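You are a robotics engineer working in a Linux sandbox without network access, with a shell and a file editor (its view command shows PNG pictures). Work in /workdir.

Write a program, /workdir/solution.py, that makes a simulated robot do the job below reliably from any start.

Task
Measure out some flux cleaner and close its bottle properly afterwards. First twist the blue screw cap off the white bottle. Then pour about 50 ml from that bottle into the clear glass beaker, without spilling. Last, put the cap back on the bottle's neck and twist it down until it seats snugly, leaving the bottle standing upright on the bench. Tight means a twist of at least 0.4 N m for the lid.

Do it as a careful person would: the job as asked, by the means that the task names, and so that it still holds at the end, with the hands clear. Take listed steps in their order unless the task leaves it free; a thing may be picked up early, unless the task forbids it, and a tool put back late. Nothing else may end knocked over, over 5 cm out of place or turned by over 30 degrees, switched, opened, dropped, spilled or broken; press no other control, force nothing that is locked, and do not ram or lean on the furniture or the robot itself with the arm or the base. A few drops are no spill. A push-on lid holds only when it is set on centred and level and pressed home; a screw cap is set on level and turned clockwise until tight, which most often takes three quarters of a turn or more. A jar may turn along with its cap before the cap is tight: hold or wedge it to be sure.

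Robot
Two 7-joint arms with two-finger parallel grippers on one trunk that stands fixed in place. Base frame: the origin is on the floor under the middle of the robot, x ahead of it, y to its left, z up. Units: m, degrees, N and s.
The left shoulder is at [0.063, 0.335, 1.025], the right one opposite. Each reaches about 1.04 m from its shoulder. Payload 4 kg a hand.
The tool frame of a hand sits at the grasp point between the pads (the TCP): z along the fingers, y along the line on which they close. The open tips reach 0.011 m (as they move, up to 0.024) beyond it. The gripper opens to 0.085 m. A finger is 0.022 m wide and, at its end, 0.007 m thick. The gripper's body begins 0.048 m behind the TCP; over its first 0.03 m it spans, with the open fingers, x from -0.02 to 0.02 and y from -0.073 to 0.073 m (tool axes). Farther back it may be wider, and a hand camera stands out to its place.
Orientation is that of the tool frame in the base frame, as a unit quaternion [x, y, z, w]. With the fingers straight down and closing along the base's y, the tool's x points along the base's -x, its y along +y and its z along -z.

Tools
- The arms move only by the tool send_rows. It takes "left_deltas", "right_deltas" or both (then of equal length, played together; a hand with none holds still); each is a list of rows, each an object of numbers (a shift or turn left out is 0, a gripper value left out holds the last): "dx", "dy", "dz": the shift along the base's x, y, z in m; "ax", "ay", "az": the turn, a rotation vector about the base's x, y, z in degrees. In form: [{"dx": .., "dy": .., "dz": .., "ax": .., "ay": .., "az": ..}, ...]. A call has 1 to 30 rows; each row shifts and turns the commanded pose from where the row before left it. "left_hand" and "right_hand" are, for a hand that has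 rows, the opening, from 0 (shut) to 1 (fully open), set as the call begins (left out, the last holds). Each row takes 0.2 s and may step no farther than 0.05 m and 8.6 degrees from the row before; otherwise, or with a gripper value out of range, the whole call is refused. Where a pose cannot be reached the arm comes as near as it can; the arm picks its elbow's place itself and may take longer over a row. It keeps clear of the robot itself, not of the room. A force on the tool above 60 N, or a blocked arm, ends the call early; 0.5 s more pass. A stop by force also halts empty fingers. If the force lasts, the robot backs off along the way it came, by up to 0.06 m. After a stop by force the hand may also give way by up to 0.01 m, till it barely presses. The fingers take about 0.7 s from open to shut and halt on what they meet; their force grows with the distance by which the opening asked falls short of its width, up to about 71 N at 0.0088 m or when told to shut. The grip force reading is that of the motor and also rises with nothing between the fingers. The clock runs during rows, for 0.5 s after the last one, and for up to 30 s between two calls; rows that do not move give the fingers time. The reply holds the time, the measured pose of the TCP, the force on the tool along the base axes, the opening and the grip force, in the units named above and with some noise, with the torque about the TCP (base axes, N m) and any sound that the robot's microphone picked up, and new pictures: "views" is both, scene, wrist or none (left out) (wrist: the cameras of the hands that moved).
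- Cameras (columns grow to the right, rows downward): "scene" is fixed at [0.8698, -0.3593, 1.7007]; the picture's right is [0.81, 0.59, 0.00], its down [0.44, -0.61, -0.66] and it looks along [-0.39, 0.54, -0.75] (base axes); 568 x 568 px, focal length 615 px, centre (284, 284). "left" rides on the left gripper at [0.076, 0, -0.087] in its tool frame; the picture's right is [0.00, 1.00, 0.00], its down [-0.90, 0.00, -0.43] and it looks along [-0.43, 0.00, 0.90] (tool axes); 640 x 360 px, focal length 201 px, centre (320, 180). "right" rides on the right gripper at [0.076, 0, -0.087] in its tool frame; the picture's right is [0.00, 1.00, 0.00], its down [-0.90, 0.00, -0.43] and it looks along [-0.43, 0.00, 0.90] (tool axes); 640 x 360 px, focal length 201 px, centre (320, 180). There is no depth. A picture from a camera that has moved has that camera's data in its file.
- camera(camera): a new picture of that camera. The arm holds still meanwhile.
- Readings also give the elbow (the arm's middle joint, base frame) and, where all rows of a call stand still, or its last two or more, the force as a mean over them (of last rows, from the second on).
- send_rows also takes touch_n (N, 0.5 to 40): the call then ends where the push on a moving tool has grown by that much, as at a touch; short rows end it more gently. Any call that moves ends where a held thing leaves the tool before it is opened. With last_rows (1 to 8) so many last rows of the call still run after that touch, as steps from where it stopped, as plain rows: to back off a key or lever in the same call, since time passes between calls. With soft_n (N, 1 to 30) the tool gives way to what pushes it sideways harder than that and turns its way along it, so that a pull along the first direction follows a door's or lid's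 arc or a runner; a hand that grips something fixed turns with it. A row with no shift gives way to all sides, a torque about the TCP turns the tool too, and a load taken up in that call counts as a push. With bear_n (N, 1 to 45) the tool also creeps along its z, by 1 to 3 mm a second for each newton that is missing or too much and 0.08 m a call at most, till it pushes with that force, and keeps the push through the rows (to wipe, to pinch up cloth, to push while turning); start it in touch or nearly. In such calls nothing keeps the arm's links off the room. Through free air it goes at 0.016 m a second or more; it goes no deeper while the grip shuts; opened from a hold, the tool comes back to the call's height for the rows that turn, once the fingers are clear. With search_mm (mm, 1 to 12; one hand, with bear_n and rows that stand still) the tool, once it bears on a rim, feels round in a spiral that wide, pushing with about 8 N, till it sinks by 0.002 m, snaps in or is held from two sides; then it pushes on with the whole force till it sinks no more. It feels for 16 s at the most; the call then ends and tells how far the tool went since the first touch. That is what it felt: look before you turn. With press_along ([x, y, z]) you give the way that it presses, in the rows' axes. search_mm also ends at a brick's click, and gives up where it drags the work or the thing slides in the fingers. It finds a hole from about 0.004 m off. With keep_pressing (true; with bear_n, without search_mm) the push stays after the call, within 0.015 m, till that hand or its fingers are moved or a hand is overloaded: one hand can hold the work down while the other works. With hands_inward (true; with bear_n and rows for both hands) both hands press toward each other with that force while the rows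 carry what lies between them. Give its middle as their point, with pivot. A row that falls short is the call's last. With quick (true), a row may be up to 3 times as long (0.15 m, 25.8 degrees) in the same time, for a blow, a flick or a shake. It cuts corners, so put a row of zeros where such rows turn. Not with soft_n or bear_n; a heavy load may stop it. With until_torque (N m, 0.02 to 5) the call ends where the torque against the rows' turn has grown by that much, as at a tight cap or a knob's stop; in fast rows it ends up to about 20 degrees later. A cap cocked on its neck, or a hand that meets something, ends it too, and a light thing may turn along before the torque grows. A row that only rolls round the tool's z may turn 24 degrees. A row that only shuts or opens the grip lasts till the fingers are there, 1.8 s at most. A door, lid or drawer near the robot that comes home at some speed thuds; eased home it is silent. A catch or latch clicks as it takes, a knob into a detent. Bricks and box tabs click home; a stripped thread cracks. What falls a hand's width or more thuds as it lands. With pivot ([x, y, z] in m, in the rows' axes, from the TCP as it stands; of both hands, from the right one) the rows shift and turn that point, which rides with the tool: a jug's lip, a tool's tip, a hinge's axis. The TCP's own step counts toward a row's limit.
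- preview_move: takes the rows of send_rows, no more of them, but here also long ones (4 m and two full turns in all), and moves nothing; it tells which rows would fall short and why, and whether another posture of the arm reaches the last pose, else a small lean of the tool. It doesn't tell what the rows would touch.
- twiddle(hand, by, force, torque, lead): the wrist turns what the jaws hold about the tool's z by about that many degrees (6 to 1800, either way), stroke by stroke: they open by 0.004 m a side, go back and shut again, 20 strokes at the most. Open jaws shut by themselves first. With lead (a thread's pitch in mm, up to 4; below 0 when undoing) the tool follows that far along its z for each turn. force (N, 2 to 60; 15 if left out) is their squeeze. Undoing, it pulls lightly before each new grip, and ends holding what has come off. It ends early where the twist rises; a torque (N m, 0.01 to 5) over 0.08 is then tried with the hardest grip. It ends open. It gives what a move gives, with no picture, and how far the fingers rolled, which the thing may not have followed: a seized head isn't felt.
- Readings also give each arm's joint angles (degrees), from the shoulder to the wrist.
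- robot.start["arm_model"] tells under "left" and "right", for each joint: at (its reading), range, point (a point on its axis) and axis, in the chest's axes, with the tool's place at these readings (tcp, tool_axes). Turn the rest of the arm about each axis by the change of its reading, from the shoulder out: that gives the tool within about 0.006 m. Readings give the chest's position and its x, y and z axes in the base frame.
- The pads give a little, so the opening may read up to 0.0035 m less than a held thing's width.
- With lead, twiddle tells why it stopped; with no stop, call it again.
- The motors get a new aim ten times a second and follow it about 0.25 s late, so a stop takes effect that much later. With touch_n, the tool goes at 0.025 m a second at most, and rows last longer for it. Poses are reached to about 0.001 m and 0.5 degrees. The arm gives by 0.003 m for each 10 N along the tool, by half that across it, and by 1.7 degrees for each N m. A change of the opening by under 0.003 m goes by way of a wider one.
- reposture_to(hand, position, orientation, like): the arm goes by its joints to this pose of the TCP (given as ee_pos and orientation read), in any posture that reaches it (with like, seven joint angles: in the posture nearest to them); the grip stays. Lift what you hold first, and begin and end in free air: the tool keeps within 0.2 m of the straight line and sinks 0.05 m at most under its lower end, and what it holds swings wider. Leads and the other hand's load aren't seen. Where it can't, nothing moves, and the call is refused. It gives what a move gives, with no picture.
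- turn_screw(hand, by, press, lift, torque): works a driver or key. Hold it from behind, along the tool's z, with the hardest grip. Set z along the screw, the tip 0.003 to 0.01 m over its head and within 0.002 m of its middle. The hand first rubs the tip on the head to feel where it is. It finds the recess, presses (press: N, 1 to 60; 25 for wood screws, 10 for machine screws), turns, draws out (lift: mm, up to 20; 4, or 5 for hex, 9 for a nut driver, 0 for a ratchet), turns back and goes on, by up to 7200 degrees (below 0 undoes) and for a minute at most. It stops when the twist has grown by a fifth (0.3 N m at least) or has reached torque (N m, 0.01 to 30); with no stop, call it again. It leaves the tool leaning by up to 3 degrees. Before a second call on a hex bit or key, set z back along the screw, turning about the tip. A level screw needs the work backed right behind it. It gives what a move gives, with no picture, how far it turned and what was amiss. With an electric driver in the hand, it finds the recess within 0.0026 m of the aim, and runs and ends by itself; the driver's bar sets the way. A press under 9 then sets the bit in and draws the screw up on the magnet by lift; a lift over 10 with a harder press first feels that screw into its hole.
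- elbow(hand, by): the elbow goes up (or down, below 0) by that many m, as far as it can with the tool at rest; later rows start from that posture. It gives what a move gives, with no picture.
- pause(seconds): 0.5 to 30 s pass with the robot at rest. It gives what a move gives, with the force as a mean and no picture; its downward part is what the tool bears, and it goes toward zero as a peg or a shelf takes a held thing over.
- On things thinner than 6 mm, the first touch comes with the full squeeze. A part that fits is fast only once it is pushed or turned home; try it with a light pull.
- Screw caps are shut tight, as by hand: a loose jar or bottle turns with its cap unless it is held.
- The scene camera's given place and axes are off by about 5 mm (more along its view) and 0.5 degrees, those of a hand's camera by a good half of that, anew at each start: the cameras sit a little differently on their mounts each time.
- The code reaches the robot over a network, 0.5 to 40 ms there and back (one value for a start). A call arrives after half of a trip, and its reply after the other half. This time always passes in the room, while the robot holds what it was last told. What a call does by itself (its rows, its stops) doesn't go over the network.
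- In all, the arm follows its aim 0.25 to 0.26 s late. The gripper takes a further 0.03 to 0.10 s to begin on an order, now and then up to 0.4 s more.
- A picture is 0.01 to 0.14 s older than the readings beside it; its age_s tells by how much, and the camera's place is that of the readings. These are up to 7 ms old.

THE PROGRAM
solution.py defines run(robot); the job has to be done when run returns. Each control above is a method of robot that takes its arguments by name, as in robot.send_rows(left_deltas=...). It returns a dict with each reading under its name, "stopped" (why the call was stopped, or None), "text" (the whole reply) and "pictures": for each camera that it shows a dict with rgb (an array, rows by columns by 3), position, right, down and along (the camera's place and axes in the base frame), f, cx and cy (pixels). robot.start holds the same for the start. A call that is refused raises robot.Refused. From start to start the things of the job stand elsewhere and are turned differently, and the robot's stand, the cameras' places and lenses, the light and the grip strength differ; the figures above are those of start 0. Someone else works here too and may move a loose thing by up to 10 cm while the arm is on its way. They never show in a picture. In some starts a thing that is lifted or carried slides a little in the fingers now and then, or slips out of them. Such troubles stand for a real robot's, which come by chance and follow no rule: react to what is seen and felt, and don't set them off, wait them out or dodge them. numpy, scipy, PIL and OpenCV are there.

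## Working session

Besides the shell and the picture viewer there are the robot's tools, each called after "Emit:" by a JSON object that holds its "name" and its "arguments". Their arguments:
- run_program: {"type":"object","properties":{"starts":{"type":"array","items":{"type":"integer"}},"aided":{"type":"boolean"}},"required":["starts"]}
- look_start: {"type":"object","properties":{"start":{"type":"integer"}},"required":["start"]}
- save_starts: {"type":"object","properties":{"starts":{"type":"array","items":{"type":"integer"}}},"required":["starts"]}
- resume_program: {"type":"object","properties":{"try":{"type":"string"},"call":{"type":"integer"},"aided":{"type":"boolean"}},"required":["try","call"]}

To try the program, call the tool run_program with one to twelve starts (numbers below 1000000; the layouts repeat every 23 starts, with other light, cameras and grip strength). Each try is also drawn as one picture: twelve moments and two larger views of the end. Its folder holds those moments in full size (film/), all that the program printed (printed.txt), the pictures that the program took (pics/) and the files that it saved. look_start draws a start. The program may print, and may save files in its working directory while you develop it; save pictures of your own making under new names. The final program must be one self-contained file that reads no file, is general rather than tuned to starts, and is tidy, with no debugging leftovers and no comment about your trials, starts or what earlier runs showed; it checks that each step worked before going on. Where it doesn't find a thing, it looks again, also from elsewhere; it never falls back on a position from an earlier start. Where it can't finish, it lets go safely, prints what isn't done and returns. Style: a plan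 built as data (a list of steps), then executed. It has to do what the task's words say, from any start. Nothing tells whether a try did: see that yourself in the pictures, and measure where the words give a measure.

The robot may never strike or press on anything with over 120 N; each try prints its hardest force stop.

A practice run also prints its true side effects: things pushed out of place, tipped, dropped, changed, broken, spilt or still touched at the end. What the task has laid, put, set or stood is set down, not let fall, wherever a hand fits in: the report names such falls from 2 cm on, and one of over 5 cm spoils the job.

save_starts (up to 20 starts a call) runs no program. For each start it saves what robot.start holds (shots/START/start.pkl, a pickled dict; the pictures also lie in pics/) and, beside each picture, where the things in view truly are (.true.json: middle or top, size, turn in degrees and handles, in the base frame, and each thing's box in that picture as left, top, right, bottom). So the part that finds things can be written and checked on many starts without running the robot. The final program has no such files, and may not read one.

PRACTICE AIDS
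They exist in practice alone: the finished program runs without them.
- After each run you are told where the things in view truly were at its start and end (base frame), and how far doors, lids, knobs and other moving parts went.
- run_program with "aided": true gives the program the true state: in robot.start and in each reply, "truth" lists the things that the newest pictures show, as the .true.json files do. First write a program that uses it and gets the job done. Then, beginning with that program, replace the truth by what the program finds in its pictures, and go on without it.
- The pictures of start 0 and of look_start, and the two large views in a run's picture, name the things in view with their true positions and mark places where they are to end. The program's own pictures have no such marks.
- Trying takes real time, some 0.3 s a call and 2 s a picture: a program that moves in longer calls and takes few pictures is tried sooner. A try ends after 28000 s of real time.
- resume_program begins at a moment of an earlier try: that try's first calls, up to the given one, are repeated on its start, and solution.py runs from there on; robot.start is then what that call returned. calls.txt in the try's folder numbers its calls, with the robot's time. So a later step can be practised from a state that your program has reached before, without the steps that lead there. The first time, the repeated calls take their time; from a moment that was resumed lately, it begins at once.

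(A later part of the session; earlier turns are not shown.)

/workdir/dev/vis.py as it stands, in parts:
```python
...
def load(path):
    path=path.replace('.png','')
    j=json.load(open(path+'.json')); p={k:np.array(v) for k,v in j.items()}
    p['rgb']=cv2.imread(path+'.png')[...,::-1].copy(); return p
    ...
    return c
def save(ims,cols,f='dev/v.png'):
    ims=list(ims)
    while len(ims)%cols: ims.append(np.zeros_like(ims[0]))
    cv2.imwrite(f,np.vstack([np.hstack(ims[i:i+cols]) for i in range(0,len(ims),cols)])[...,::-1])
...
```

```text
truly, at the end (base frame, m): flux cleaner bottle middle [0.746, 0.282, 1.039], turned 101.0 degrees; lab beaker middle [0.873, 0.041, 0.947], turned -87.0 degrees; lid middle [0.676, 0.363, 1.156], turned 71.0 degrees; lot card middle [0.71, 0.27, 0.9], turned -93.0 degrees; lot card middle [0.71, 0.43, 0.9], turned -88.0 degrees; ink pad middle [0.94, 0.3, 0.908], turned -90.0 degrees; rubber stamp middle [0.91, 0.43, 0.939], turned -90.0 degrees; flux cleaner spray bottle trigger middle [0.982, 0.141, 1.08], turned to -0.0 degrees (shut 0.0, open 20.0); flux cleaner spray bottle middle [0.982, 0.11, 1.012], turned -90.0 degrees; parts scale tare button middle [0.674, 0.615, 0.919], slid to -0.0 (shut 0.0, open 0.002); parts scale middle [0.76, 0.67, 0.909], turned -90.0 degrees; sponge middle [1.1, 0.45, 0.916]
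truly, parts that move: flux cleaner spray bottle trigger turns from 0 (shut) to 20 (open) degrees: -0 at the start, -0 to -0 on the way, -0 at the end; right side bench drawer slides from 0 (shut) to 415 (open) mm: 0 at the start, 0 to 0 on the way, 0 at the end; left side bench drawer slides from 0 (shut) to 415 (open) mm: 0 at the start, 0 to 0 on the way, 0 at the end; parts scale tare button slides from 0 (shut) to 2 (open) mm: -0 at the start, -0 to -0 on the way, -0 at the end
8054), (array([ 0.72      , -0.3       ,  1.11850351]), np.float64(-58.89404124771148), 22))
right (np.float64(0.6331609199634933), np.float64(49.555666920456744)) (0.0, (np.float64(24.81981563152325), -1)) (np.float64(0.6875462769048054), (array([0.72      , 0.3       , 1.11850351]), np.float64(58.89404124771148), -22))
6 4.5 survey send_rows   
7 15.8 survey reposture_to   
[8.4, 39.5, 21.9, 89.4, 70.8, -65.5, -56.0]
9 17.2 stand send_rows   
11 19.3 pre send_rows   
13 21.1 at send_rows  flux in hand [-4.8  0.1  0.9] tilt 0 gap 0.067;  
15 23.0 gripped send_rows  flux in hand [-4.8  0.2  0.2] tilt 0 gap 0.067;  
16 31.6 gripped pause  flux in hand [-4.6 -0.5  0.9] tilt 0 gap 0.067;  
weight [0.09, -0.07, -2.5]
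17 33.2 carry send_rows  flux in hand [-4.7 -0.3  1.1] tilt 0 gap 0.067;  
18 37.5 carry send_rows  flux in hand [-5.3 -0.   0. ] tilt 1 gap 0.0652;  
19 39.6 carry send_rows  flux in hand [-5.3 -0.3 -0. ] tilt 22 gap 0.0652;  
lid-mouth [-0.00625421 -0.0009395  -0.00270016]
21 43.4 work send_rows  flux in hand [-5.   0.4 -0.6] tilt 22 gap 0.0652;  
[2.0, 35.8, 21.2, 34.9, -27.5, 93.8, 128.7]
24 45.4 hover send_rows  flux in hand [-5.2  0.3 -0.6] tilt 22 gap 0.0652;  
27 67.8 oncap twiddle  flux in hand [-5.2 -0.   0.1] tilt 22 gap 0.0652; lid in hand [ 2.7  0.3 18.5] tilt 22 gap 0.0332; it has come off its thread and is still held ['fingers rolled: -301.0', 'strokes: 3']
[17.2, 41.1, 57.4, 45.2, -52.4, 92.3, -161.0]
30 69.4 off send_rows  flux in hand [-5.2 -0.1 -0. ] tilt 22 gap 0.0652; lid in hand [ 3.3 -0.4 18. ] tilt 22 gap 0.0332;  
33 71.5 lifted send_rows  flux in hand [-5.3 -0.   0. ] tilt 22 gap 0.0652; lid in hand [ 2.9 -0.5 18.3] tilt 22 gap 0.0332;  
SHORT left [ 0.03495202 -0.07524711 -0.01000638] [15.9, 51.4, 105.7, 46.8, -91.7, 117.3, -175.3] ['time_s: 71.5', 'left hand out of reach, approached as far as the arm can: row 4 (row 4: joint 6, 7 at its end (1 is at the shoulder); short by 0.007 m and 3.0 degrees)', "left joints allow a turn about the tool's z of: [350.0, 0.0]"]
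Traceback (most recent call last):
  File "solution.py", line 203, in run
    b.follow(C,[away],0.02,8); b.snap('away',H,C)
    ~~~~~~~~^^^^^^^^^^^^^^^^^
  File "solution.py", line 122, in follow
    raise Trouble('short')
<run_path>.Trouble: short

start 11: the program crashed; ended at 67 s after 32 calls; force stops 0; side effects: wash is still touched; wash/cap is still touched; picture: runs/008_start11/film.png
truly, at the start (base frame, m): flux cleaner bottle middle [0.852, -0.071, 0.984], turned -42.0 degrees; lab beaker middle [0.804, -0.281, 0.947], turned 106.0 degrees
truly, at the end (base frame, m): flux cleaner bottle middle [0.748, 0.286, 1.04], turned 2.0 degrees; lab beaker middle [0.804, -0.281, 0.947], turned 106.0 degrees; lid middle [0.68, 0.371, 1.157], turned -31.0 degrees; lot card middle [0.71, 0.32, 0.9], turned -93.0 degrees; ink pad middle [0.94, 0.35, 0.908], turned -90.0 degrees; lot card middle [0.71, 0.48, 0.9], turned -88.0 degrees; flux cleaner spray bottle trigger middle [0.974, 0.191, 1.08], turned to -0.0 degrees (shut 0.0, open 20.0); flux cleaner spray bottle middle [0.974, 0.16, 1.012], turned -90.0 degrees; rubber stamp middle [0.91, 0.48, 0.939], turned -90.0 degrees; parts scale tare button middle [0.674, 0.665, 0.919], slid to -0.0 (shut 0.0, open 0.002); sponge middle [1.1, 0.5, 0.916]; parts scale middle [0.76, 0.72, 0.909], turned -90.0 degrees
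truly, parts that move: flux cleaner spray bottle trigger turns from 0 (shut) to 20 (open) degrees: -0 at the start, -0 to -0 on the way, -0 at the end; right side bench drawer slides from 0 (shut) to 415 (open) mm: 0 at the start, 0 to 0 on the way, 0 at the end; left side bench drawer slides from 0 (shut) to 415 (open) mm: 0 at the start, 0 to 0 on the way, 0 at the end; parts scale tare button slides from 0 (shut) to 2 (open) mm: -0 at the start, -0 to -0 on the way, -0 at the end
66), 1)) (np.float64(1.1812942357186587), (array([ 0.68      , -0.2       ,  1.11850351]), np.float64(-55.79101507582978), 22))
right (0.0, np.float64(18.43494882292201)) (0.0, (np.float64(4.151285266421689), -1)) (np.float64(0.6875462769048054), (array([0.72      , 0.3       , 1.11850351]), np.float64(58.89404124771148), -22))
6 4.2 survey send_rows   
7 12.1 survey reposture_to   
[5.4, 30.7, -17.1, 107.1, -5.7, -34.9, 12.9]
9 13.4 stand send_rows   
11 15.3 pre send_rows   
13 17.1 at send_rows  flux in hand [-4.4  0.2  1.5] tilt 0 gap 0.067;  
15 19.0 gripped send_rows  flux in hand [-4.1 -0.3  1.3] tilt 0 gap 0.067;  
16 27.5 gripped pause  flux in hand [-4.7 -0.3  1.4] tilt 0 gap 0.067;  
weight [-0.06, -0.03, -2.55]
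17 29.2 carry send_rows  flux in hand [-5.  -0.2  1.7] tilt 0 gap 0.067;  
18 34.4 carry send_rows  flux in hand [-4.1 -0.3  1.9] tilt 0 gap 0.067;  
19 37.3 carry send_rows  flux in hand [-4.1  0.4  1.3] tilt 22 gap 0.067;  
lid-mouth [-0.00524291 -0.00015905  0.00357425]
21 40.5 work send_rows  flux in hand [-4.3  0.4  1.4] tilt 22 gap 0.067;  
[2.0, 35.4, 20.6, 35.7, -27.0, 93.2, 128.9]
24 42.4 hover send_rows  flux in hand [-4.   0.1  2.2] tilt 22 gap 0.067;  
27 63.2 oncap twiddle  flux in hand [-4.3  0.8  1.7] tilt 22 gap 0.067; lid in hand [-1.8  0.3 16.5] tilt 22 gap 0.0332; it has come off its thread and is still held ['fingers rolled: -301.0', 'strokes: 3']
[16.4, 40.7, 56.2, 45.6, -51.8, 92.0, -160.0]
30 65.0 off send_rows  flux in hand [-4.3  0.6  1.7] tilt 22 gap 0.067; lid in hand [-1.7  0.3 16.5] tilt 22 gap 0.0332;  
33 66.8 lifted send_rows  flux in hand [-4.3  0.7  1.8] tilt 22 gap 0.067; lid in hand [-2.2 -0.2 17.1] tilt 22 gap 0.0332;  
SHORT left [ 0.03495202 -0.07014711 -0.01110638] [16.0, 49.6, 100.7, 47.1, -86.7, 114.7, -175.2] ['time_s: 66.8', 'left hand out of reach, approached as far as the arm can: row 4 (row 4: joint 7 at its end (1 is at the shoulder); short by 0.005 m and 2.0 degrees)', "left joints allow a turn about the tool's z of: [350.0, 0.0]"]
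Traceback (most recent call last):
  File "solution.py", line 203, in run
    b.follow(C,[away],0.02,8); b.snap('away',H,C)
    ~~~~~~~~^^^^^^^^^^^^^^^^^
  File "solution.py", line 122, in follow
    raise Trouble('short')
<run_path>.Trouble: short

start 16: the program crashed; ended at 68 s after 32 calls; force stops 0; side effects: wash is still touched; wash/cap is still touched; picture: runs/008_start16/film.png
truly, at the start (base frame, m): flux cleaner bottle middle [0.985, 0.02, 0.984], turned 170.0 degrees; lab beaker middle [0.842, 0.113, 0.947], turned -80.0 degrees
truly, at the end (base frame, m): flux cleaner bottle middle [0.746, 0.283, 1.042], turned -163.0 degrees; lab beaker middle [0.842, 0.113, 0.947], turned -80.0 degrees; lid middle [0.676, 0.367, 1.161], turned 164.0 degrees; lot card middle [0.76, 0.37, 0.9], turned -93.0 degrees; lot card middle [0.76, 0.53, 0.9], turned -88.0 degrees; ink pad middle [0.99, 0.4, 0.908], turned -90.0 degrees; rubber stamp middle [0.96, 0.53, 0.939], turned -90.0 degrees; parts scale tare button middle [0.724, 0.715, 0.919], slid to -0.0 (shut 0.0, open 0.002); flux cleaner spray bottle trigger middle [1.186, 0.241, 1.08], turned to -0.0 degrees (shut 0.0, open 20.0)
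truly, parts that move: flux cleaner spray bottle trigger turns from 0 (shut) to 20 (open) degrees: -0 at the start, -0 to -0 on the way, -0 at the end; right side bench drawer slides from 0 (shut) to 415 (open) mm: 0 at the start, 0 to 0 on the way, 0 at the end; left side bench drawer slides from 0 (shut) to 415 (open) mm: 0 at the start, 0 to 0 on the way, 0 at the end; parts scale tare button slides from 0 (shut) to 2 (open) mm: -0 at the start, -0 to -0 on the way, -0 at the end
(array([ 0.72      , -0.3       ,  1.11850351]), np.float64(-58.89404124771148), 22))
right (np.float64(1.5191611981016273), np.float64(30.995992351882386)) (0.0, (np.float64(29.807964981347386), -1)) (np.float64(0.6875462769048054), (array([0.72      , 0.3       , 1.11850351]), np.float64(58.89404124771148), -22))
6 4.3 survey send_rows   
7 13.2 survey reposture_to   
[-0.1, 50.7, -27.8, 69.6, 33.9, -13.0, -9.6]
9 14.8 stand send_rows   
11 16.9 pre send_rows   
13 18.6 at send_rows  flux in hand [-3.1 -0.5  0.1] tilt 0 gap 0.0657;  
15 21.3 gripped send_rows  flux in hand [-3.4  0.3 -0.2] tilt 0 gap 0.0657;  
16 29.8 gripped pause  flux in hand [-3.5  0.2  0.7] tilt 0 gap 0.0657;  
weight [0.01, -0.04, -2.63]
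17 32.2 carry send_rows  flux in hand [-3.   0.4  0.3] tilt 0 gap 0.0657;  
18 36.8 carry send_rows  flux in hand [-3.7 -0.3  0.7] tilt 0 gap 0.0657;  
19 39.0 carry send_rows  flux in hand [-3.5 -0.7  0.6] tilt 22 gap 0.0657;  
lid-mouth [-0.00321145  0.00081404 -0.0005399 ]
21 41.9 work send_rows  flux in hand [-3.2  0.2 -0.2] tilt 22 gap 0.0657;  
[2.0, 35.0, 19.3, 36.7, -25.8, 92.4, 128.4]
24 43.9 hover send_rows  flux in hand [-3.1  0.2 -0.2] tilt 22 gap 0.0657;  
27 64.7 oncap twiddle  flux in hand [-3.1  0.2  0. ] tilt 22 gap 0.0654; lid in hand [ 0.6  0.3 13.4] tilt 22 gap 0.0334; it has come off its thread and is still held ['fingers rolled: -301.0', 'strokes: 3']
[16.1, 40.6, 54.5, 44.7, -50.5, 91.8, -161.4]
30 66.5 off send_rows  flux in hand [-3.3  0.2 -0.1] tilt 22 gap 0.0654; lid in hand [ 0.9 -0.5 13.8] tilt 22 gap 0.0334;  
33 68.4 lifted send_rows  flux in hand [-3.4  0.1  0. ] tilt 22 gap 0.0654; lid in hand [ 1.  -0.3 14. ] tilt 22 gap 0.0334;  
SHORT left [ 0.03475202 -0.07314711 -0.00930638] [15.7, 51.0, 104.8, 46.4, -90.7, 117.0, -175.3] ['time_s: 68.4', 'left hand out of reach, approached as far as the arm can: row 4 (row 4: joint 6, 7 at its end (1 is at the shoulder); short by 0.007 m and 3.0 degrees)', "left joints allow a turn about the tool's z of: [350.0, 0.0]"]
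Traceback (most recent call last):
  File "solution.py", line 203, in run
    b.follow(C,[away],0.02,8); b.snap('away',H,C)
    ~~~~~~~~^^^^^^^^^^^^^^^^^
  File "solution.py", line 122, in follow
    raise Trouble('short')
<run_path>.Trouble: short
```

```bash
cd /workdir; for s in 1 2 7; do echo == $s; grep -E '^[0-9]+ ' runs/008_start$s/printed.txt | python3 -c "
import sys,re,numpy as np
prev=None
for l in sys.stdin:
    v=[np.array([float(x) for x in m.split()]) for m in re.findall(r'hand \[([^\]]*)\]',l)]
    v=np.concatenate(v) if v else np.zeros(0)
    if (prev is None or len(prev)!=len(v) or (len(v) and abs(prev-v).max()>1.3) or 'MOVED' in l) and int(l.split()[0])<68: print(re.sub(' +',' ',l.replace('send_rows','').replace('in hand',''))[:230].rstrip())
    if len(v) and abs(v).max()>100: break
    prev=v
"; done; grep -h -E '^weight|^tilt' runs/008_start*/printed.txt | tr '\n' ';'; grep MOVED runs/008_start*/printed.txt | grep -v 'start1/' | cut -c1-110
```

```text
== 1
1 0.0 start
13 18.0 at flux [-3.1 -0.8 0.6] tilt 0 gap 0.0652;
15 20.0 gripped flux [-47.2 4. 13.5] tilt 11 gap 0.0604;
27 43.4 oncap twiddle flux [-48.1 4.6 13. ] tilt 10 gap 0.0601; lid [-1.1 11.6 58. ] tilt 10 gap 0.0003; the jaws are shut, and hold nothing ['fingers rolled: 0.0', 'strokes: 0']
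30 44.9 off flux [-48. 4.7 13. ] tilt 10 gap 0.0601; lid [-0.5 11.2 89.1] tilt 10 gap 0.0003;
33 47.2 lifted flux [-48. 4.8 13. ] tilt 10 gap 0.0601; lid [ 79.1 121.4 161.5] tilt 10 gap 0.0003;
== 2
1 0.0 start
13 17.8 at flux [-4.3 0.1 0.8] tilt 0 gap 0.0667;
27 89.6 oncap twiddle flux [-3.7 0.2 1.2] tilt 22 gap 0.0667; lid [-0.4 -0.6 15.2] tilt 22 gap 0.0329; it has come off its thread and is still held ['fingers rolled: -391.0', 'strokes: 4']
41 107.9 view0 flux [-12.1 -0.2 -2. ] tilt 76 gap 0.065; lid [-0.8 0.5 14.7] tilt 22 gap 0.0329;
== 7
1 0.0 start
13 17.9 at flux [-4. 0. 1.6] tilt 0 gap 0.0651;
18 36.4 carry flux [-16.6 0.2 -0.3] tilt 1 gap 0.0651;
27 91.8 oncap twiddle flux [-16.8 -0.8 -0.7] tilt 22 gap 0.0651; lid [ 0.2 -0.6 27.5] tilt 22 gap 0.0335; it has come off its thread and is still held ['fingers rolled: -391.0', 'strokes: 4']
37 104.5 topour flux [-18.8 -0. -4.4] tilt 8 gap 0.0651; lid [ 0. 0.3 27.6] tilt 22 gap 0.0335;
39 109.7 near flux [-18.6 -0. -12.9] tilt 60 gap 0.0651; lid [ 0. 0.3 27.6] tilt 22 gap 0.0335;
weight [0.07, -0.03, -2.52];tilt 81.46 [-0.07, -0.02, -0.03];tilt 83.38 [0.1, -0.1, 0.15];tilt 84.93 [0.0, 0.01, 0.02];weight [0.09, -0.07, -2.5];weight [-0.06, -0.03, -2.55];weight [0.01, -0.04, -2.63];weight [-0.06, 0.03, -2.56];tilt 81.36 [0.07, 0.05, -2.29];tilt 83.69 [-0.06, 0.0, -2.22];tilt 84.97 [0.03, -0.01, -2.03];weight [-0.01, -0.04, -2.5];weight [0.07, -0.06, -2.52];weight [-0.02, -0.01, -2.56];tilt 81.04 [-0.02, 0.13, -2.44];tilt 83.04 [-0.01, -0.06, -2.22];tilt 84.56 [0.07, -0.09, -2.11];weight [0.01, 0.03, -2.42];tilt 81.09 [-0.07, 0.01, -2.44];tilt 83.24 [-0.12, -0.03, -2.14];tilt 84.84 [-0.06, -0.03, -2.06];weight [-0.06, 0.0, -2.5];tilt 81.45 [-0.02, 0.09, -2.41];tilt 83.89 [0.0, 0.01, -2.16];tilt 84.87 [0.06, -0.07, -2.04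];weight [-0.05, 0.0, -2.56];runs/008_start2/printed.txt:76 219.4 shut send_rows  flux MOVED [ 0.004 -0.001 -0.001]; lid in hand [-95.2   5
runs/008_start7/printed.txt:77 206.2 shut send_rows  flux MOVED [-0.009  0.003 -0.002]; lid in hand [ 0.6 -0.2
```

```bash
cd /workdir; ls runs/008_start1 | tr '\n' ' '; cat > dev/pk.py <<'EOF'
import pickle, glob, sys, numpy as np, cv2
def get(run, tag, cam=None):
    out=[]
    for f in sorted(glob.glob(f'runs/{run}/p*_{tag}.pkl')):
        d=pickle.load(open(f,'rb'))
        for c,p in d['pics'].items():
            if cam in (None,c) or (cam=='H' and c==d['H']) or (cam=='C' and c not in (d['H'],'scene')):
                p=dict(p); p['cam']=c; p['d']=d; p['f_']=f; out.append(p)
    return out
def mont(ps, cols, w=440, f='dev/v.png', box=None):
    ims=[]
    for p in ps:
        im=p['rgb'] if box is None else p['rgb'][box[1]:box[3],box[0]:box[2]]
        s=w/im.shape[1]; im=cv2.resize(im,None,fx=s,fy=s,interpolation=cv2.INTER_AREA if s<1 else cv2.INTER_CUBIC)
        cv2.putText(im,p['f_'][9:-4].replace('start',''),(3,14),0,0.5,(255,255,0),1); ims.append(im)
    h=min(i.shape[0] for i in ims); ims=[i[:h,:w] for i in ims]
    while len(ims)%cols: ims.append(np.zeros_like(ims[0]))
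    cv2.imwrite(f,np.vstack([np.hstack(ims[i:i+cols]) for i in range(0,len(ims),cols)])[...,::-1])
EOF
python3 - <<'EOF'
import sys; sys.path.insert(0,'dev')
from pk import *
mont(get('008_start1','gripped')+get('008_start1','work')+get('008_start7','gripped')+get('008_start7','work')+get('008_start7','above')+get('008_start2','above')+get('008_start2','seton'),4,400)
EOF
```

```text
calls.txt film film.png p001_.pkl p004_survey.pkl p005_survey.pkl p008_stand.pkl p010_pre.pkl p012_at.pkl p014_gripped.pkl p020_work.pkl p022_hover.pkl p023_hover.pkl p025_oncap.pkl p026_oncap.pkl p028_off.pkl p029_off.pkl p031_lifted.pkl p032_lifted.pkl p034_away.pkl p035_away.pkl p038_near.pkl p040_view0.pkl p044_pour0.pkl p046_view1.pkl p050_pour1.pkl p052_view2.pkl p056_pour2.pkl p058_view3.pkl p064_above.pkl p065_above.pkl p067_seton.pkl p068_seton.pkl p071_shut.pkl p078_end.pkl pics printed.txt solution.py 
```

View /workdir/dev/v.png

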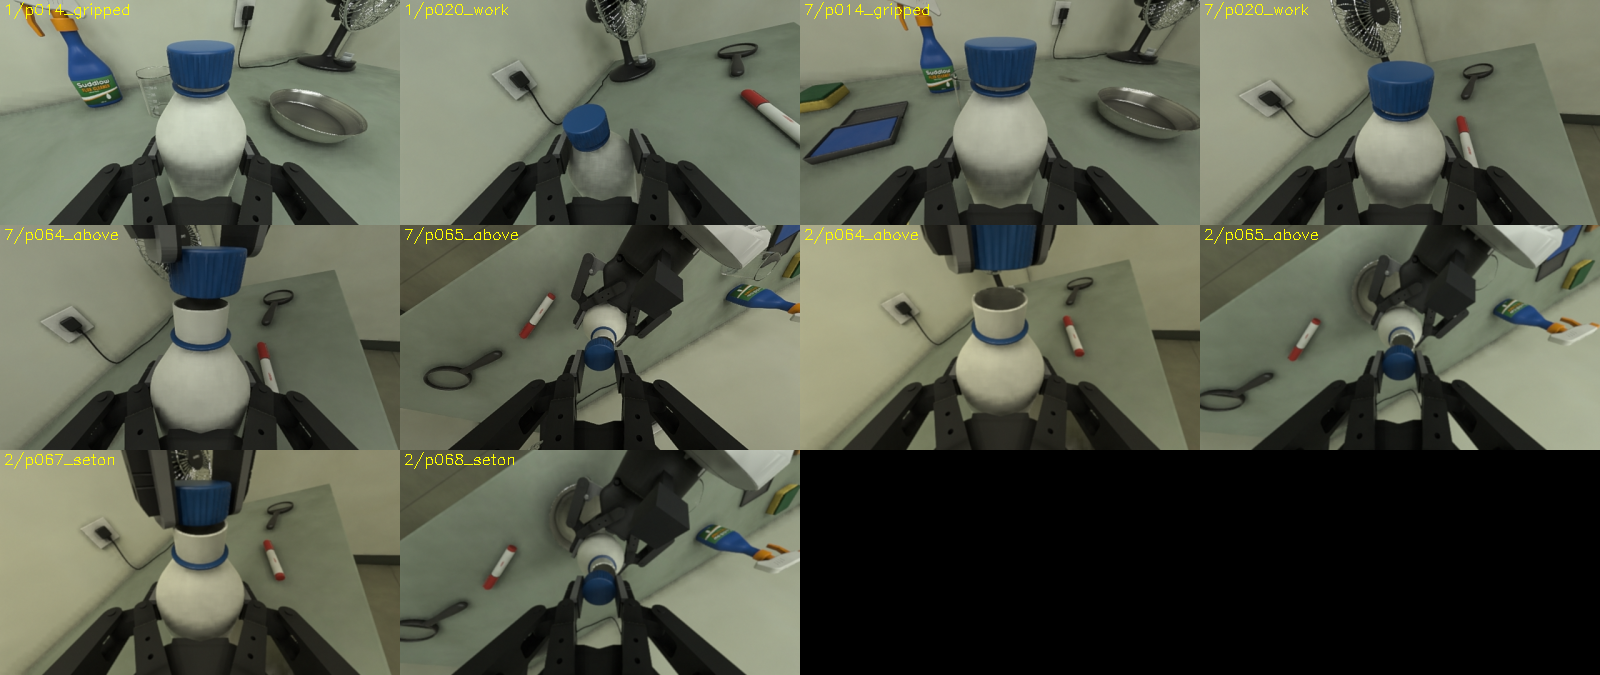

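```bash
cd /workdir; ls; ls dev runs; cat dev/core0.py
```

```text
dev
pics
runs
shots
solution.py
start0
dev:
core0.py
crop.py
kin.py
lib0.py
m0.png
m1.png
m2.png
m3.png
mont.py
pk.py
survey.py
v.png
vis.py

runs:
003_start0
004_start0
005_start0
006_start0
007_start0
008_start1
008_start10
008_start11
008_start16
008_start2
008_start3
008_start4
008_start5
008_start6
008_start7
008_start8
008_start9
import numpy as np
from scipy.spatial.transform import Rotation as Rot
UP = np.array([0.0, 0.0, 1.0])
BENCH = 0.9
BODY_R, NECK_R, MOUTH_H, CAP_TOP = 0.034, 0.0135, 0.168, 0.171
BEAKER_R, BEAKER_H = 0.0355, 0.095
GRIP_H, PITCH = 0.088, 12.0
LOW = 0.05
SHOULDER = {'left': np.array([0.06, 0.335, 1.025]), 'right': np.array([0.06, -0.335, 1.025])}
OTHER = {'left': 'right', 'right': 'left'}
SIDE = {'left': 1, 'right': -1}
HAND = np.array([(0, s * y, z, r) for s in (-1, 1) for y, z, r in ((0.048, 0.0, 0.014), (0.056, -0.03, 0.017), (0.055, -0.06, 0.02), (0.04, -0.085, 0.026))]
   + [(0, 0, -0.085, 0.036), (0, 0, -0.125, 0.042), (-0.028, 0, -0.115, 0.03), (0.085, 0, -0.105, 0.025), (0.055, 0.025, -0.165, 0.025), (0.055, -0.025, -0.165, 0.025)]
   + [(0, 0, z, 0.048) for z in (-0.17, -0.215, -0.26, -0.31)])

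def flat(deg): return np.array([np.cos(np.radians(deg)), np.sin(np.radians(deg)), 0.0])
def turn(axis, deg): return Rot.from_rotvec(np.asarray(axis) * np.radians(deg))
def heading(v): return np.degrees(np.arctan2(v[1], v[0]))
def side_grip(yaw, pitch=PITCH):
    y = flat(yaw - 90); z = flat(yaw) * np.cos(np.radians(pitch)) - UP * np.sin(np.radians(pitch))
    return Rot.from_matrix(np.c_[np.cross(y, z), y, z])

def strain(hand, pose):
    p, R = pose; z = R.apply(UP)
    w = p - 0.3095 * z - SHOULDER[hand]; d = np.linalg.norm(w)
    if not 0.27 < d < 0.722: return np.inf
    n = w / d; up = UP - n * n[2]; up /= np.linalg.norm(up)
    a = (0.4208 ** 2 - 0.3143 ** 2 + d * d) / (2 * d)
    fore = (w - a * n - np.sqrt(0.4208 ** 2 - a * a) * up) / 0.3143
    bend = np.degrees(np.arccos(fore @ z))
    if bend > 110: return np.inf
    return (max(0, d - 0.66) / 0.05) ** 2 + (max(0, 0.33 - d) / 0.05) ** 2 + (max(0, bend - 85) / 25) ** 2

def clearance(balls, things):
    best = np.inf
    for x, y, r, top in things:
        dr = np.hypot(balls[:, 0] - x, balls[:, 1] - y) - r; dz = balls[:, 2] - top
        best = min(best, (np.where((dr > 0) & (dz > 0), np.hypot(dr, dz), np.maximum(dr, dz)) - balls[:, 3]).min())
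    return best
def hand_balls(pose): return np.c_[pose[0] + pose[1].apply(HAND[:, :3]), HAND[:, 3]]

class Hold:
    def __init__(s):
        s.axis = side_grip(0).inv().apply(UP); s.mouth = s.axis * (MOUTH_H - GRIP_H)
    def pose(s, mouth, yaw, tilt=0.0):
        R = turn(flat(yaw), tilt) * side_grip(yaw)
        R = R * Rot.align_vectors([side_grip(0).inv().apply(UP)], [s.axis])[0]
        return mouth - R.apply(s.mouth), R
    def balls(s, pose):
        pts = [s.mouth - s.axis * d for d in (0.012, 0.055, 0.085, 0.115, 0.145)]
        return np.vstack([hand_balls(pose), np.c_[pose[0] + pose[1].apply(pts), [0.018, 0.036, 0.036, 0.036, 0.04]]])
    def pour(s, beaker, yaw, side, tilt, back=0.0):
        u = flat(yaw - 90 * side); c, n = np.cos(np.radians(tilt)), np.sin(np.radians(tilt))
        z = max(BEAKER_H + 0.004 + 0.0205 * n + 0.045 * c, LOW + MOUTH_H * c + 0.0205 * n)
        lip = np.r_[beaker[:2], BENCH + z] - 0.006 * u - back * flat(yaw)
        return s.pose(lip - NECK_R * (u * c - UP * n), yaw, side * tilt)
    def capper(s, pose, above):
        p, R = pose; a = R.apply(s.axis); y = R.apply([0, -1, 0]); y -= a * (y @ a); y /= np.linalg.norm(y)
        y = -y if np.cross(y, -a) @ R.apply(UP) > 0 else y
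        return p + R.apply(s.mouth) + a * above, Rot.from_matrix(np.c_[np.cross(y, -a), y, -a])

def crowding(gap): return np.inf if gap < 0.008 else (max(0, 0.05 - gap) / 0.015) ** 2
def tall(things): return things
def plan_grasp(hand, bottle, things):
    best = (np.inf, None); base = heading(np.r_[bottle[:2], 0] - SHOULDER[hand])
    for off in range(-75, 76, 5):
        yaw = base + off; R = side_grip(yaw); p = np.r_[bottle[:2], BENCH + GRIP_H]
        poses = [(p - b * flat(yaw) + h * UP, R) for b, h in ((0, 0), (0.04, 0.008), (0.08, 0.017), (0.11, 0.11), (0, 0.12))]
        cost = max(strain(hand, q) for q in poses) + crowding(min(clearance(hand_balls(q), things) for q in poses)) + (off / 40) ** 2
        best = min(best, (cost, yaw), key=lambda t: t[0])
    return best
def plan_pour(hand, hold, beaker, things):
    best = (np.inf, None); base = heading(np.r_[beaker[:2], 0] - SHOULDER[hand])
    for off in range(-60, 61, 10):
        for side in (1, -1):
            yaw = base + off
            poses = [hold.pour(beaker, yaw, side, t, b) for t, b in ((0, 0.08), (30, 0.08), (60, 0.08), (60, 0), (75, 0), (90, 0))]
            cost = max(strain(hand, q) for q in poses) + crowding(min(clearance(hold.balls(q), things) for q in poses)) + (off / 40) ** 2 + (0.5 if side != SIDE[hand] else 0)
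            best = min(best, (cost, (yaw, side)), key=lambda t: t[0])
    return best
def plan_work(hand, hold, things):
    best = (np.inf, None); sd = SIDE[hand]; tilt = 22
    z = BENCH + LOW + MOUTH_H * np.cos(np.radians(tilt)) + BODY_R * np.sin(np.radians(tilt))
    for x in (0.6, 0.64, 0.68, 0.72):
        for y in np.arange(-0.3, 0.11, 0.05) * sd:
            mouth = np.array([x, y, z]); base = heading(mouth - SHOULDER[hand])
            for off in (-30, -15, 0, 15):
                yaw = base + off * sd; q = hold.pose(mouth, yaw, sd * tilt)
                cost = strain(hand, q) + strain(OTHER[hand], hold.capper(q, 0.06)) + (off / 40) ** 2 + ((0.72 - x) / 0.04) ** 2
                if cost < best[0]:
                    cost += crowding(min(clearance(hold.balls(k), things) for k in (q, hold.pose(mouth, yaw, 0))))
                    best = min(best, (cost, (mouth, yaw, sd * tilt)), key=lambda t: t[0])
    return best

class Trouble(Exception): pass
class Body:
    def __init__(s, robot):
        s.robot, s.now = robot, robot.start
        s.aim = {h: s.pose(h) for h in SHOULDER}
    def pose(s, h): return np.array(s.now[h + '_ee_pos']), Rot.from_quat(s.now[h + '_orientation'])
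    def call(s, name, **k):
        out = getattr(s.robot, name)(**k)
        if 'left_ee_pos' in out: s.now = out
        s.log(name, out)
        return out
    def log(s, name, out): pass
    def follow(s, h, poses, step=0.025, angle=5.0, **k):
        rows = []; p0, R0 = s.aim[h]
        for p, R in poses:
            d, w = p - p0, np.degrees((R * R0.inv()).as_rotvec())
            n = int(max(1, np.ceil(np.linalg.norm(d) / step), np.ceil(np.linalg.norm(w) / angle)))
            rows += [dict(zip(('dx', 'dy', 'dz', 'ax', 'ay', 'az'), (np.r_[d, w] / n).tolist()))] * n
            p0, R0 = p, R
        s.aim[h] = (p0, R0)
        for i in range(0, len(rows), 30):
            out = s.call('send_rows', **{h + '_deltas': rows[i:i + 30]}, **k)
            if out['stopped']:
                print('STOP', out['stopped']); s.aim[h] = s.pose(h); return out['stopped']
        p, R = s.pose(h)
        if np.linalg.norm(p - p0) > 0.006 or (R * R0.inv()).magnitude() > 0.05:
            print('SHORT', h, p - p0, s.now[h + '_joint angles'], [l for l in out['text'].split('\n') if not l.startswith(('left_', 'right_', 'chest'))])
            raise Trouble('short')
    def reposture(s, h, pose, like):
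        s.call('reposture_to', hand=h, position=pose[0].tolist(), orientation=pose[1].as_quat().tolist(), like=like)
        s.aim[h] = pose
    def grip(s, h, v, **k): return s.call('send_rows', **{h + '_deltas': [{}] * 4, h + '_hand': v}, **k)
```

```bash
cd /workdir; cat dev/survey.py; cat dev/pk.py; cat dev/vis.py
```

```text
import pickle
def thing(o, name):
    for t in o.get('truth', []):
        if t['name']==name: return t
class Dev(Body):
    H='left'; tag=''; prev={}; known={}; n=0
    def log(s, name, out):
        s.n+=1
        for t in out.get('truth', []): s.known[t['name']]=t
        if out.get('pictures'):
            pickle.dump(dict(tag=s.tag,pics={c:{k:v for k,v in p.items()} for c,p in out['pictures'].items()},truth=out.get('truth'),now={k:v for k,v in s.now.items() if k not in('pictures','text','arm_model','truth')},H=s.H), open(f'p{s.n:03d}_{s.tag}.pkl','wb'))
        if name=='camera': return
        msg=''
        for nm,h in (('flux cleaner bottle',s.H),('lid',OTHER[s.H]),('lab beaker',None)):
            t=thing(out,nm)
            if not t: continue
            c=np.array(t['centre'])
            if h and s.now[h+'_finger_gap']<0.075 and s.now[h+'_gripper_force']>20:
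                p,R=s.pose(h); msg+=f" {nm[:4]} in hand {np.round(R.inv().apply(c-p)*1000,1)} tilt {t.get('tilt')} gap {s.now[h+'_finger_gap']};"
            elif nm!='lid' or True:
                if nm in s.prev and np.linalg.norm(c-s.prev[nm])>0.003 and nm!='lid': msg+=f" {nm[:4]} MOVED {np.round(c-s.prev[nm],3)};"
            s.prev[nm]=c
        print(s.n, out.get('time_s'), s.tag, name, msg, out['stopped'] or '', [l for l in out['text'].split('\n') if not l.startswith(('left','right','chest','time','stopped'))] or '')
    def snap(s, tag, *cams):
        s.tag=tag
        for c in cams: s.call('camera', camera=c)
    def where(s, nm): return np.array(s.known[nm]['centre'])
    def things(s, beaker=True):
        out=[(9,9,0.01,0.9)]
        if beaker: out.append((*s.where('lab beaker')[:2],0.04,0.995))
        if 'flux cleaner spray bottle' in s.known: out.append((*s.where('flux cleaner spray bottle')[:2],0.065,1.13))
        return out
def run(robot):
    b=Dev(robot); b.log('start', robot.start)
    for h in SHOULDER:
        b.follow(h,[(np.array([0.44,0.2*SIDE[h],1.22]), turn([0,1,0],-22)*Rot.from_quat([0,1,0,0]))],0.04,8)
    b.snap('survey','left','right')
    hold=Hold(); opts=[]
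    for h in SHOULDER:
        g=plan_grasp(h,b.where('flux cleaner bottle'),b.things()); p=plan_pour(h,hold,b.where('lab beaker'),b.things(False)); w=plan_work(h,hold,b.things())
        print(h,g,p,w); opts.append((g[0]+p[0]+w[0],h))
    H=b.H=min(opts)[1]; C=OTHER[H]
    park=(np.array([0.38,-0.33*SIDE[H],1.25]), turn(UP,-30*SIDE[H])*Rot.from_quat([0,1,0,0]))
    b.follow(C,[park],0.04,8)
    first=True
    for attempt in range(4):
        B=b.where('flux cleaner bottle'); yaw=plan_grasp(H,B,b.things())[1]; R=side_grip(yaw); G=np.r_[B[:2],BENCH+GRIP_H]
        stand=(G-0.11*flat(yaw)+0.11*UP,R)
        if first: b.reposture(H,stand,[-SIDE[H]*yaw-15,30,-20,115,0,-40,15]); first=False; print(b.now[H+'_joint angles'])
        else: b.follow(H,[stand])
        b.snap('stand',H)
        if np.linalg.norm(b.where('flux cleaner bottle')-B)>0.004: continue
        b.follow(H,[(G-0.08*flat(yaw)+0.017*UP,R)]); b.snap('pre',H)
        if np.linalg.norm(b.where('flux cleaner bottle')-B)>0.004: b.follow(H,[stand]); continue
        b.follow(H,[(G,R)],0.012); b.snap('at',H)
        if np.linalg.norm(b.where('flux cleaner bottle')-B)>0.004: b.follow(H,[(G-0.08*flat(yaw)+0.017*UP,R),stand]); continue
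        b.grip(H,0.0); b.snap('gripped',H)
        if b.follow(H,[(G+0.05*UP,R)],0.008) or b.now[H+'_finger_gap']<0.06:
            b.snap('lost',H,'scene'); b.grip(H,1.0); b.follow(H,[stand]); continue
        break
    print('weight', b.call('pause',seconds=8)[H+'_mean force'])
    HI=BENCH+BEAKER_H+0.02+MOUTH_H
    mouth,wy,wt=plan_work(H,hold,b.things())[1]; work=hold.pose(mouth,wy,wt)
    over=np.r_[mouth[:2],HI]
    b.tag='carry'
    b.follow(H,[hold.pose(np.r_[B[:2],HI],yaw)],0.015); b.follow(H,[hold.pose(over,wy)],0.02,4); b.follow(H,[work],0.012,3)
    b.snap('work',H)
    lid=b.where('lid'); hover=hold.capper(work,0.07); on=hold.capper(work,0.010)
    print('lid-mouth',work[1].inv().apply(lid-mouth))
    mid=(hover[0]*0.7+park[0]*0.3+0.02*UP,hover[1])
    b.follow(C,[mid,hover],0.03,6,**{C+'_hand':0.62}); print(b.now[C+'_joint angles']); b.snap('hover',H,C)
    b.follow(C,[on],0.01); b.snap('oncap',H,C)
    o=b.call('twiddle',hand=C,by=-900,force=60,lead=-3); b.aim[C]=b.pose(C); print(b.now[C+'_joint angles']); b.snap('off',H,C)
    off=b.pose(C); a=-off[1].apply(UP)
    b.follow(C,[(off[0]+0.03*a,off[1])],0.006); b.snap('lifted',H,C)
    away=(hover[0]-np.array([0.06,0.13*SIDE[H],0]),hover[1])
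    b.follow(C,[away],0.02,8); b.snap('away',H,C)
    b.follow(H,[hold.pose(over,wy)],0.012,3)
    for attempt in range(3):
        K=b.where('lab beaker'); py,ps=plan_pour(H,hold,K,b.things(False))[1]
        b.tag='topour'
        q=hold.pour(K,py,ps,0,0.08); b.follow(H,[(np.r_[q[0][:2],b.aim[H][0][2]],q[1])],0.02,4); b.snap('near',H)
        if np.linalg.norm(b.where('lab beaker')-K)<0.004: break
    b.follow(H,[hold.pour(K,py,ps,t,0.08) for t in (15,30,45,60)],0.012,3); b.snap('view0',H); print(b.now[H+'_joint angles'])
    for i,th in enumerate((81.5,83.5,85)):
        b.follow(H,[hold.pour(K,py,ps,60),hold.pour(K,py,ps,70),hold.pour(K,py,ps,76)],0.012,2.5); b.follow(H,[hold.pour(K,py,ps,th)],0.005,0.8)
        o=b.call('pause',seconds=8); print('tilt',np.degrees(np.arccos(b.pose(H)[1].apply(hold.axis)[2])).round(2),o[H+'_mean force']); b.snap(f'pour{i}',H)
        b.follow(H,[hold.pour(K,py,ps,70),hold.pour(K,py,ps,60),hold.pour(K,py,ps,60,0.08)],0.012,2.5); b.snap(f'view{i+1}',H)
    b.follow(H,[hold.pour(K,py,ps,t,0.08) for t in (45,30,15)]+[(np.r_[q[0][:2],hold.pose(over,wy)[0][2]],q[1])],0.012,3)
    b.follow(H,[hold.pose(over,wy)],0.02,4); b.follow(H,[work],0.012,3)
    b.follow(C,[(off[0]+0.04*a,off[1])],0.02,8); b.follow(C,[(off[0]+0.012*a,off[1])],0.006); b.snap('above',H,C)
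    b.follow(C,[(off[0]-0.02*a,off[1])],0.002,touch_n=4); b.snap('seton',H,C)
    o=b.call('twiddle',hand=C,by=900,force=30,lead=3,torque=0.7); b.aim[C]=b.pose(C)
    p,R=b.pose(C); b.follow(C,[(p+0.06*a,R),(away[0],R)]); b.snap('shut',H)
    print('lid-bottle', work[1].inv().apply(b.where('lid')-b.where('flux cleaner bottle'))@hold.axis)
    b.follow(H,[hold.pose(over,wy)],0.012,3); b.follow(H,[hold.pose(np.r_[B[:2],HI],yaw)],0.02,4)
    b.follow(H,[(G+0.02*UP,R:=side_grip(yaw))],0.012); b.follow(H,[(G-0.015*UP,R)],0.002,touch_n=4)
    b.grip(H,1.0); b.follow(H,[(G-0.08*flat(yaw)+0.017*UP,R),stand],0.015); b.snap('end',H)
import pickle, glob, sys, numpy as np, cv2
def get(run, tag, cam=None):
    out=[]
    for f in sorted(glob.glob(f'runs/{run}/p*_{tag}.pkl')):
        d=pickle.load(open(f,'rb'))
        for c,p in d['pics'].items():
            if cam in (None,c) or (cam=='H' and c==d['H']) or (cam=='C' and c not in (d['H'],'scene')):
                p=dict(p); p['cam']=c; p['d']=d; p['f_']=f; out.append(p)
    return out
def mont(ps, cols, w=440, f='dev/v.png', box=None):
    ims=[]
    for p in ps:
        im=p['rgb'] if box is None else p['rgb'][box[1]:box[3],box[0]:box[2]]
        s=w/im.shape[1]; im=cv2.resize(im,None,fx=s,fy=s,interpolation=cv2.INTER_AREA if s<1 else cv2.INTER_CUBIC)
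        cv2.putText(im,p['f_'][9:-4].replace('start',''),(3,14),0,0.5,(255,255,0),1); ims.append(im)
    h=min(i.shape[0] for i in ims); ims=[i[:h,:w] for i in ims]
    while len(ims)%cols: ims.append(np.zeros_like(ims[0]))
    cv2.imwrite(f,np.vstack([np.hstack(ims[i:i+cols]) for i in range(0,len(ims),cols)])[...,::-1])
import numpy as np, cv2, json
def load(path):
    path=path.replace('.png','')
    j=json.load(open(path+'.json')); p={k:np.array(v) for k,v in j.items()}
    p['rgb']=cv2.imread(path+'.png')[...,::-1].copy(); return p
def proj(p,X):
    d=np.asarray(X)-p['position']; z=d@p['along']
    return np.stack([p['cx']+p['f']*(d@p['right'])/z, p['cy']+p['f']*(d@p['down'])/z],-1)
def ray(p,u,v):
    d=p['along']+p['right']*(u-p['cx'])/p['f']+p['down']*(v-p['cy'])/p['f']; return d/np.linalg.norm(d)
def circ(c,r,n=72,R=np.eye(3)):
    t=np.linspace(0,2*np.pi,n,endpoint=False); return np.asarray(c)+r*np.c_[np.cos(t),np.sin(t),0*t]@R.T
def show(p,sets,box,S=800,gain=1.0):
    x0,y0,x1,y1=box; s=S/max(x1-x0,y1-y0)
    im=cv2.resize(p['rgb'][y0:y1,x0:x1],None,fx=s,fy=s,interpolation=cv2.INTER_CUBIC)
    im=np.clip(im*gain,0,255).astype(np.uint8)
    cols=[(255,0,0),(255,255,0),(0,255,255),(255,0,255),(0,255,0),(255,128,0),(255,255,255)]
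    for i,X in enumerate(sets):
        for u,v in proj(p,X): cv2.circle(im,(int((u-x0)*s),int((v-y0)*s)),1,cols[i%7],-1)
    c=np.zeros((S,S,3),np.uint8); c[:min(S,im.shape[0]),:min(S,im.shape[1])]=im[:S,:S]
    return c
def save(ims,cols,f='dev/v.png'):
    ims=list(ims)
    while len(ims)%cols: ims.append(np.zeros_like(ims[0]))
    cv2.imwrite(f,np.vstack([np.hstack(ims[i:i+cols]) for i in range(0,len(ims),cols)])[...,::-1])
def unwrap(p,c,r,z0,z1,res=0.00025):
    t=np.radians(np.arange(-180,180,0.4)); z=np.arange(z1,z0,-res)
    X=np.stack(np.broadcast_arrays(c[0]+r*np.cos(t)[None],c[1]+r*np.sin(t)[None],z[:,None]),-1)
    uv=(proj(p,X)-0.5).astype(np.float32)
    return cv2.remap(p['rgb'],uv[...,0],uv[...,1],cv2.INTER_CUBIC)
```

```bash
cd /workdir; ls runs/008_start2 runs/008_start6; python -c "
import sys; sys.path.insert(0,'dev')
from pk import *
ps=[]
for r in ['008_start2','008_start6','008_start7']:
    for t in ['view0','view1','view2','view3']:
        ps+=get(r,t,'H')
mont(ps,4,480)
"
```

```text
runs/008_start2:
calls.txt
film
film.png
p001_.pkl
p004_survey.pkl
p005_survey.pkl
p008_stand.pkl
p010_pre.pkl
p012_at.pkl
p014_gripped.pkl
p020_work.pkl
p022_hover.pkl
p023_hover.pkl
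p025_oncap.pkl
p026_oncap.pkl
p028_off.pkl
p029_off.pkl
p031_lifted.pkl
p032_lifted.pkl
p034_away.pkl
p035_away.pkl
p038_near.pkl
p040_view0.pkl
p044_pour0.pkl
p046_view1.pkl
p050_pour1.pkl
p052_view2.pkl
p056_pour2.pkl
p058_view3.pkl
p064_above.pkl
p065_above.pkl
p067_seton.pkl
p068_seton.pkl
p071_shut.pkl
p078_end.pkl
pics
printed.txt
solution.py

runs/008_start6:
calls.txt
film
film.png
p001_.pkl
p004_survey.pkl
p005_survey.pkl
p008_stand.pkl
p010_pre.pkl
p012_at.pkl
p014_gripped.pkl
p020_work.pkl
p022_hover.pkl
p023_hover.pkl
p025_oncap.pkl
p026_oncap.pkl
p028_off.pkl
p029_off.pkl
p031_lifted.pkl
p032_lifted.pkl
p034_away.pkl
p035_away.pkl
p038_near.pkl
p040_view0.pkl
p044_pour0.pkl
p046_view1.pkl
p050_pour1.pkl
p052_view2.pkl
p056_pour2.pkl
p058_view3.pkl
p064_above.pkl
p065_above.pkl
p067_seton.pkl
p068_seton.pkl
p071_shut.pkl
p078_end.pkl
pics
printed.txt
solution.py
```

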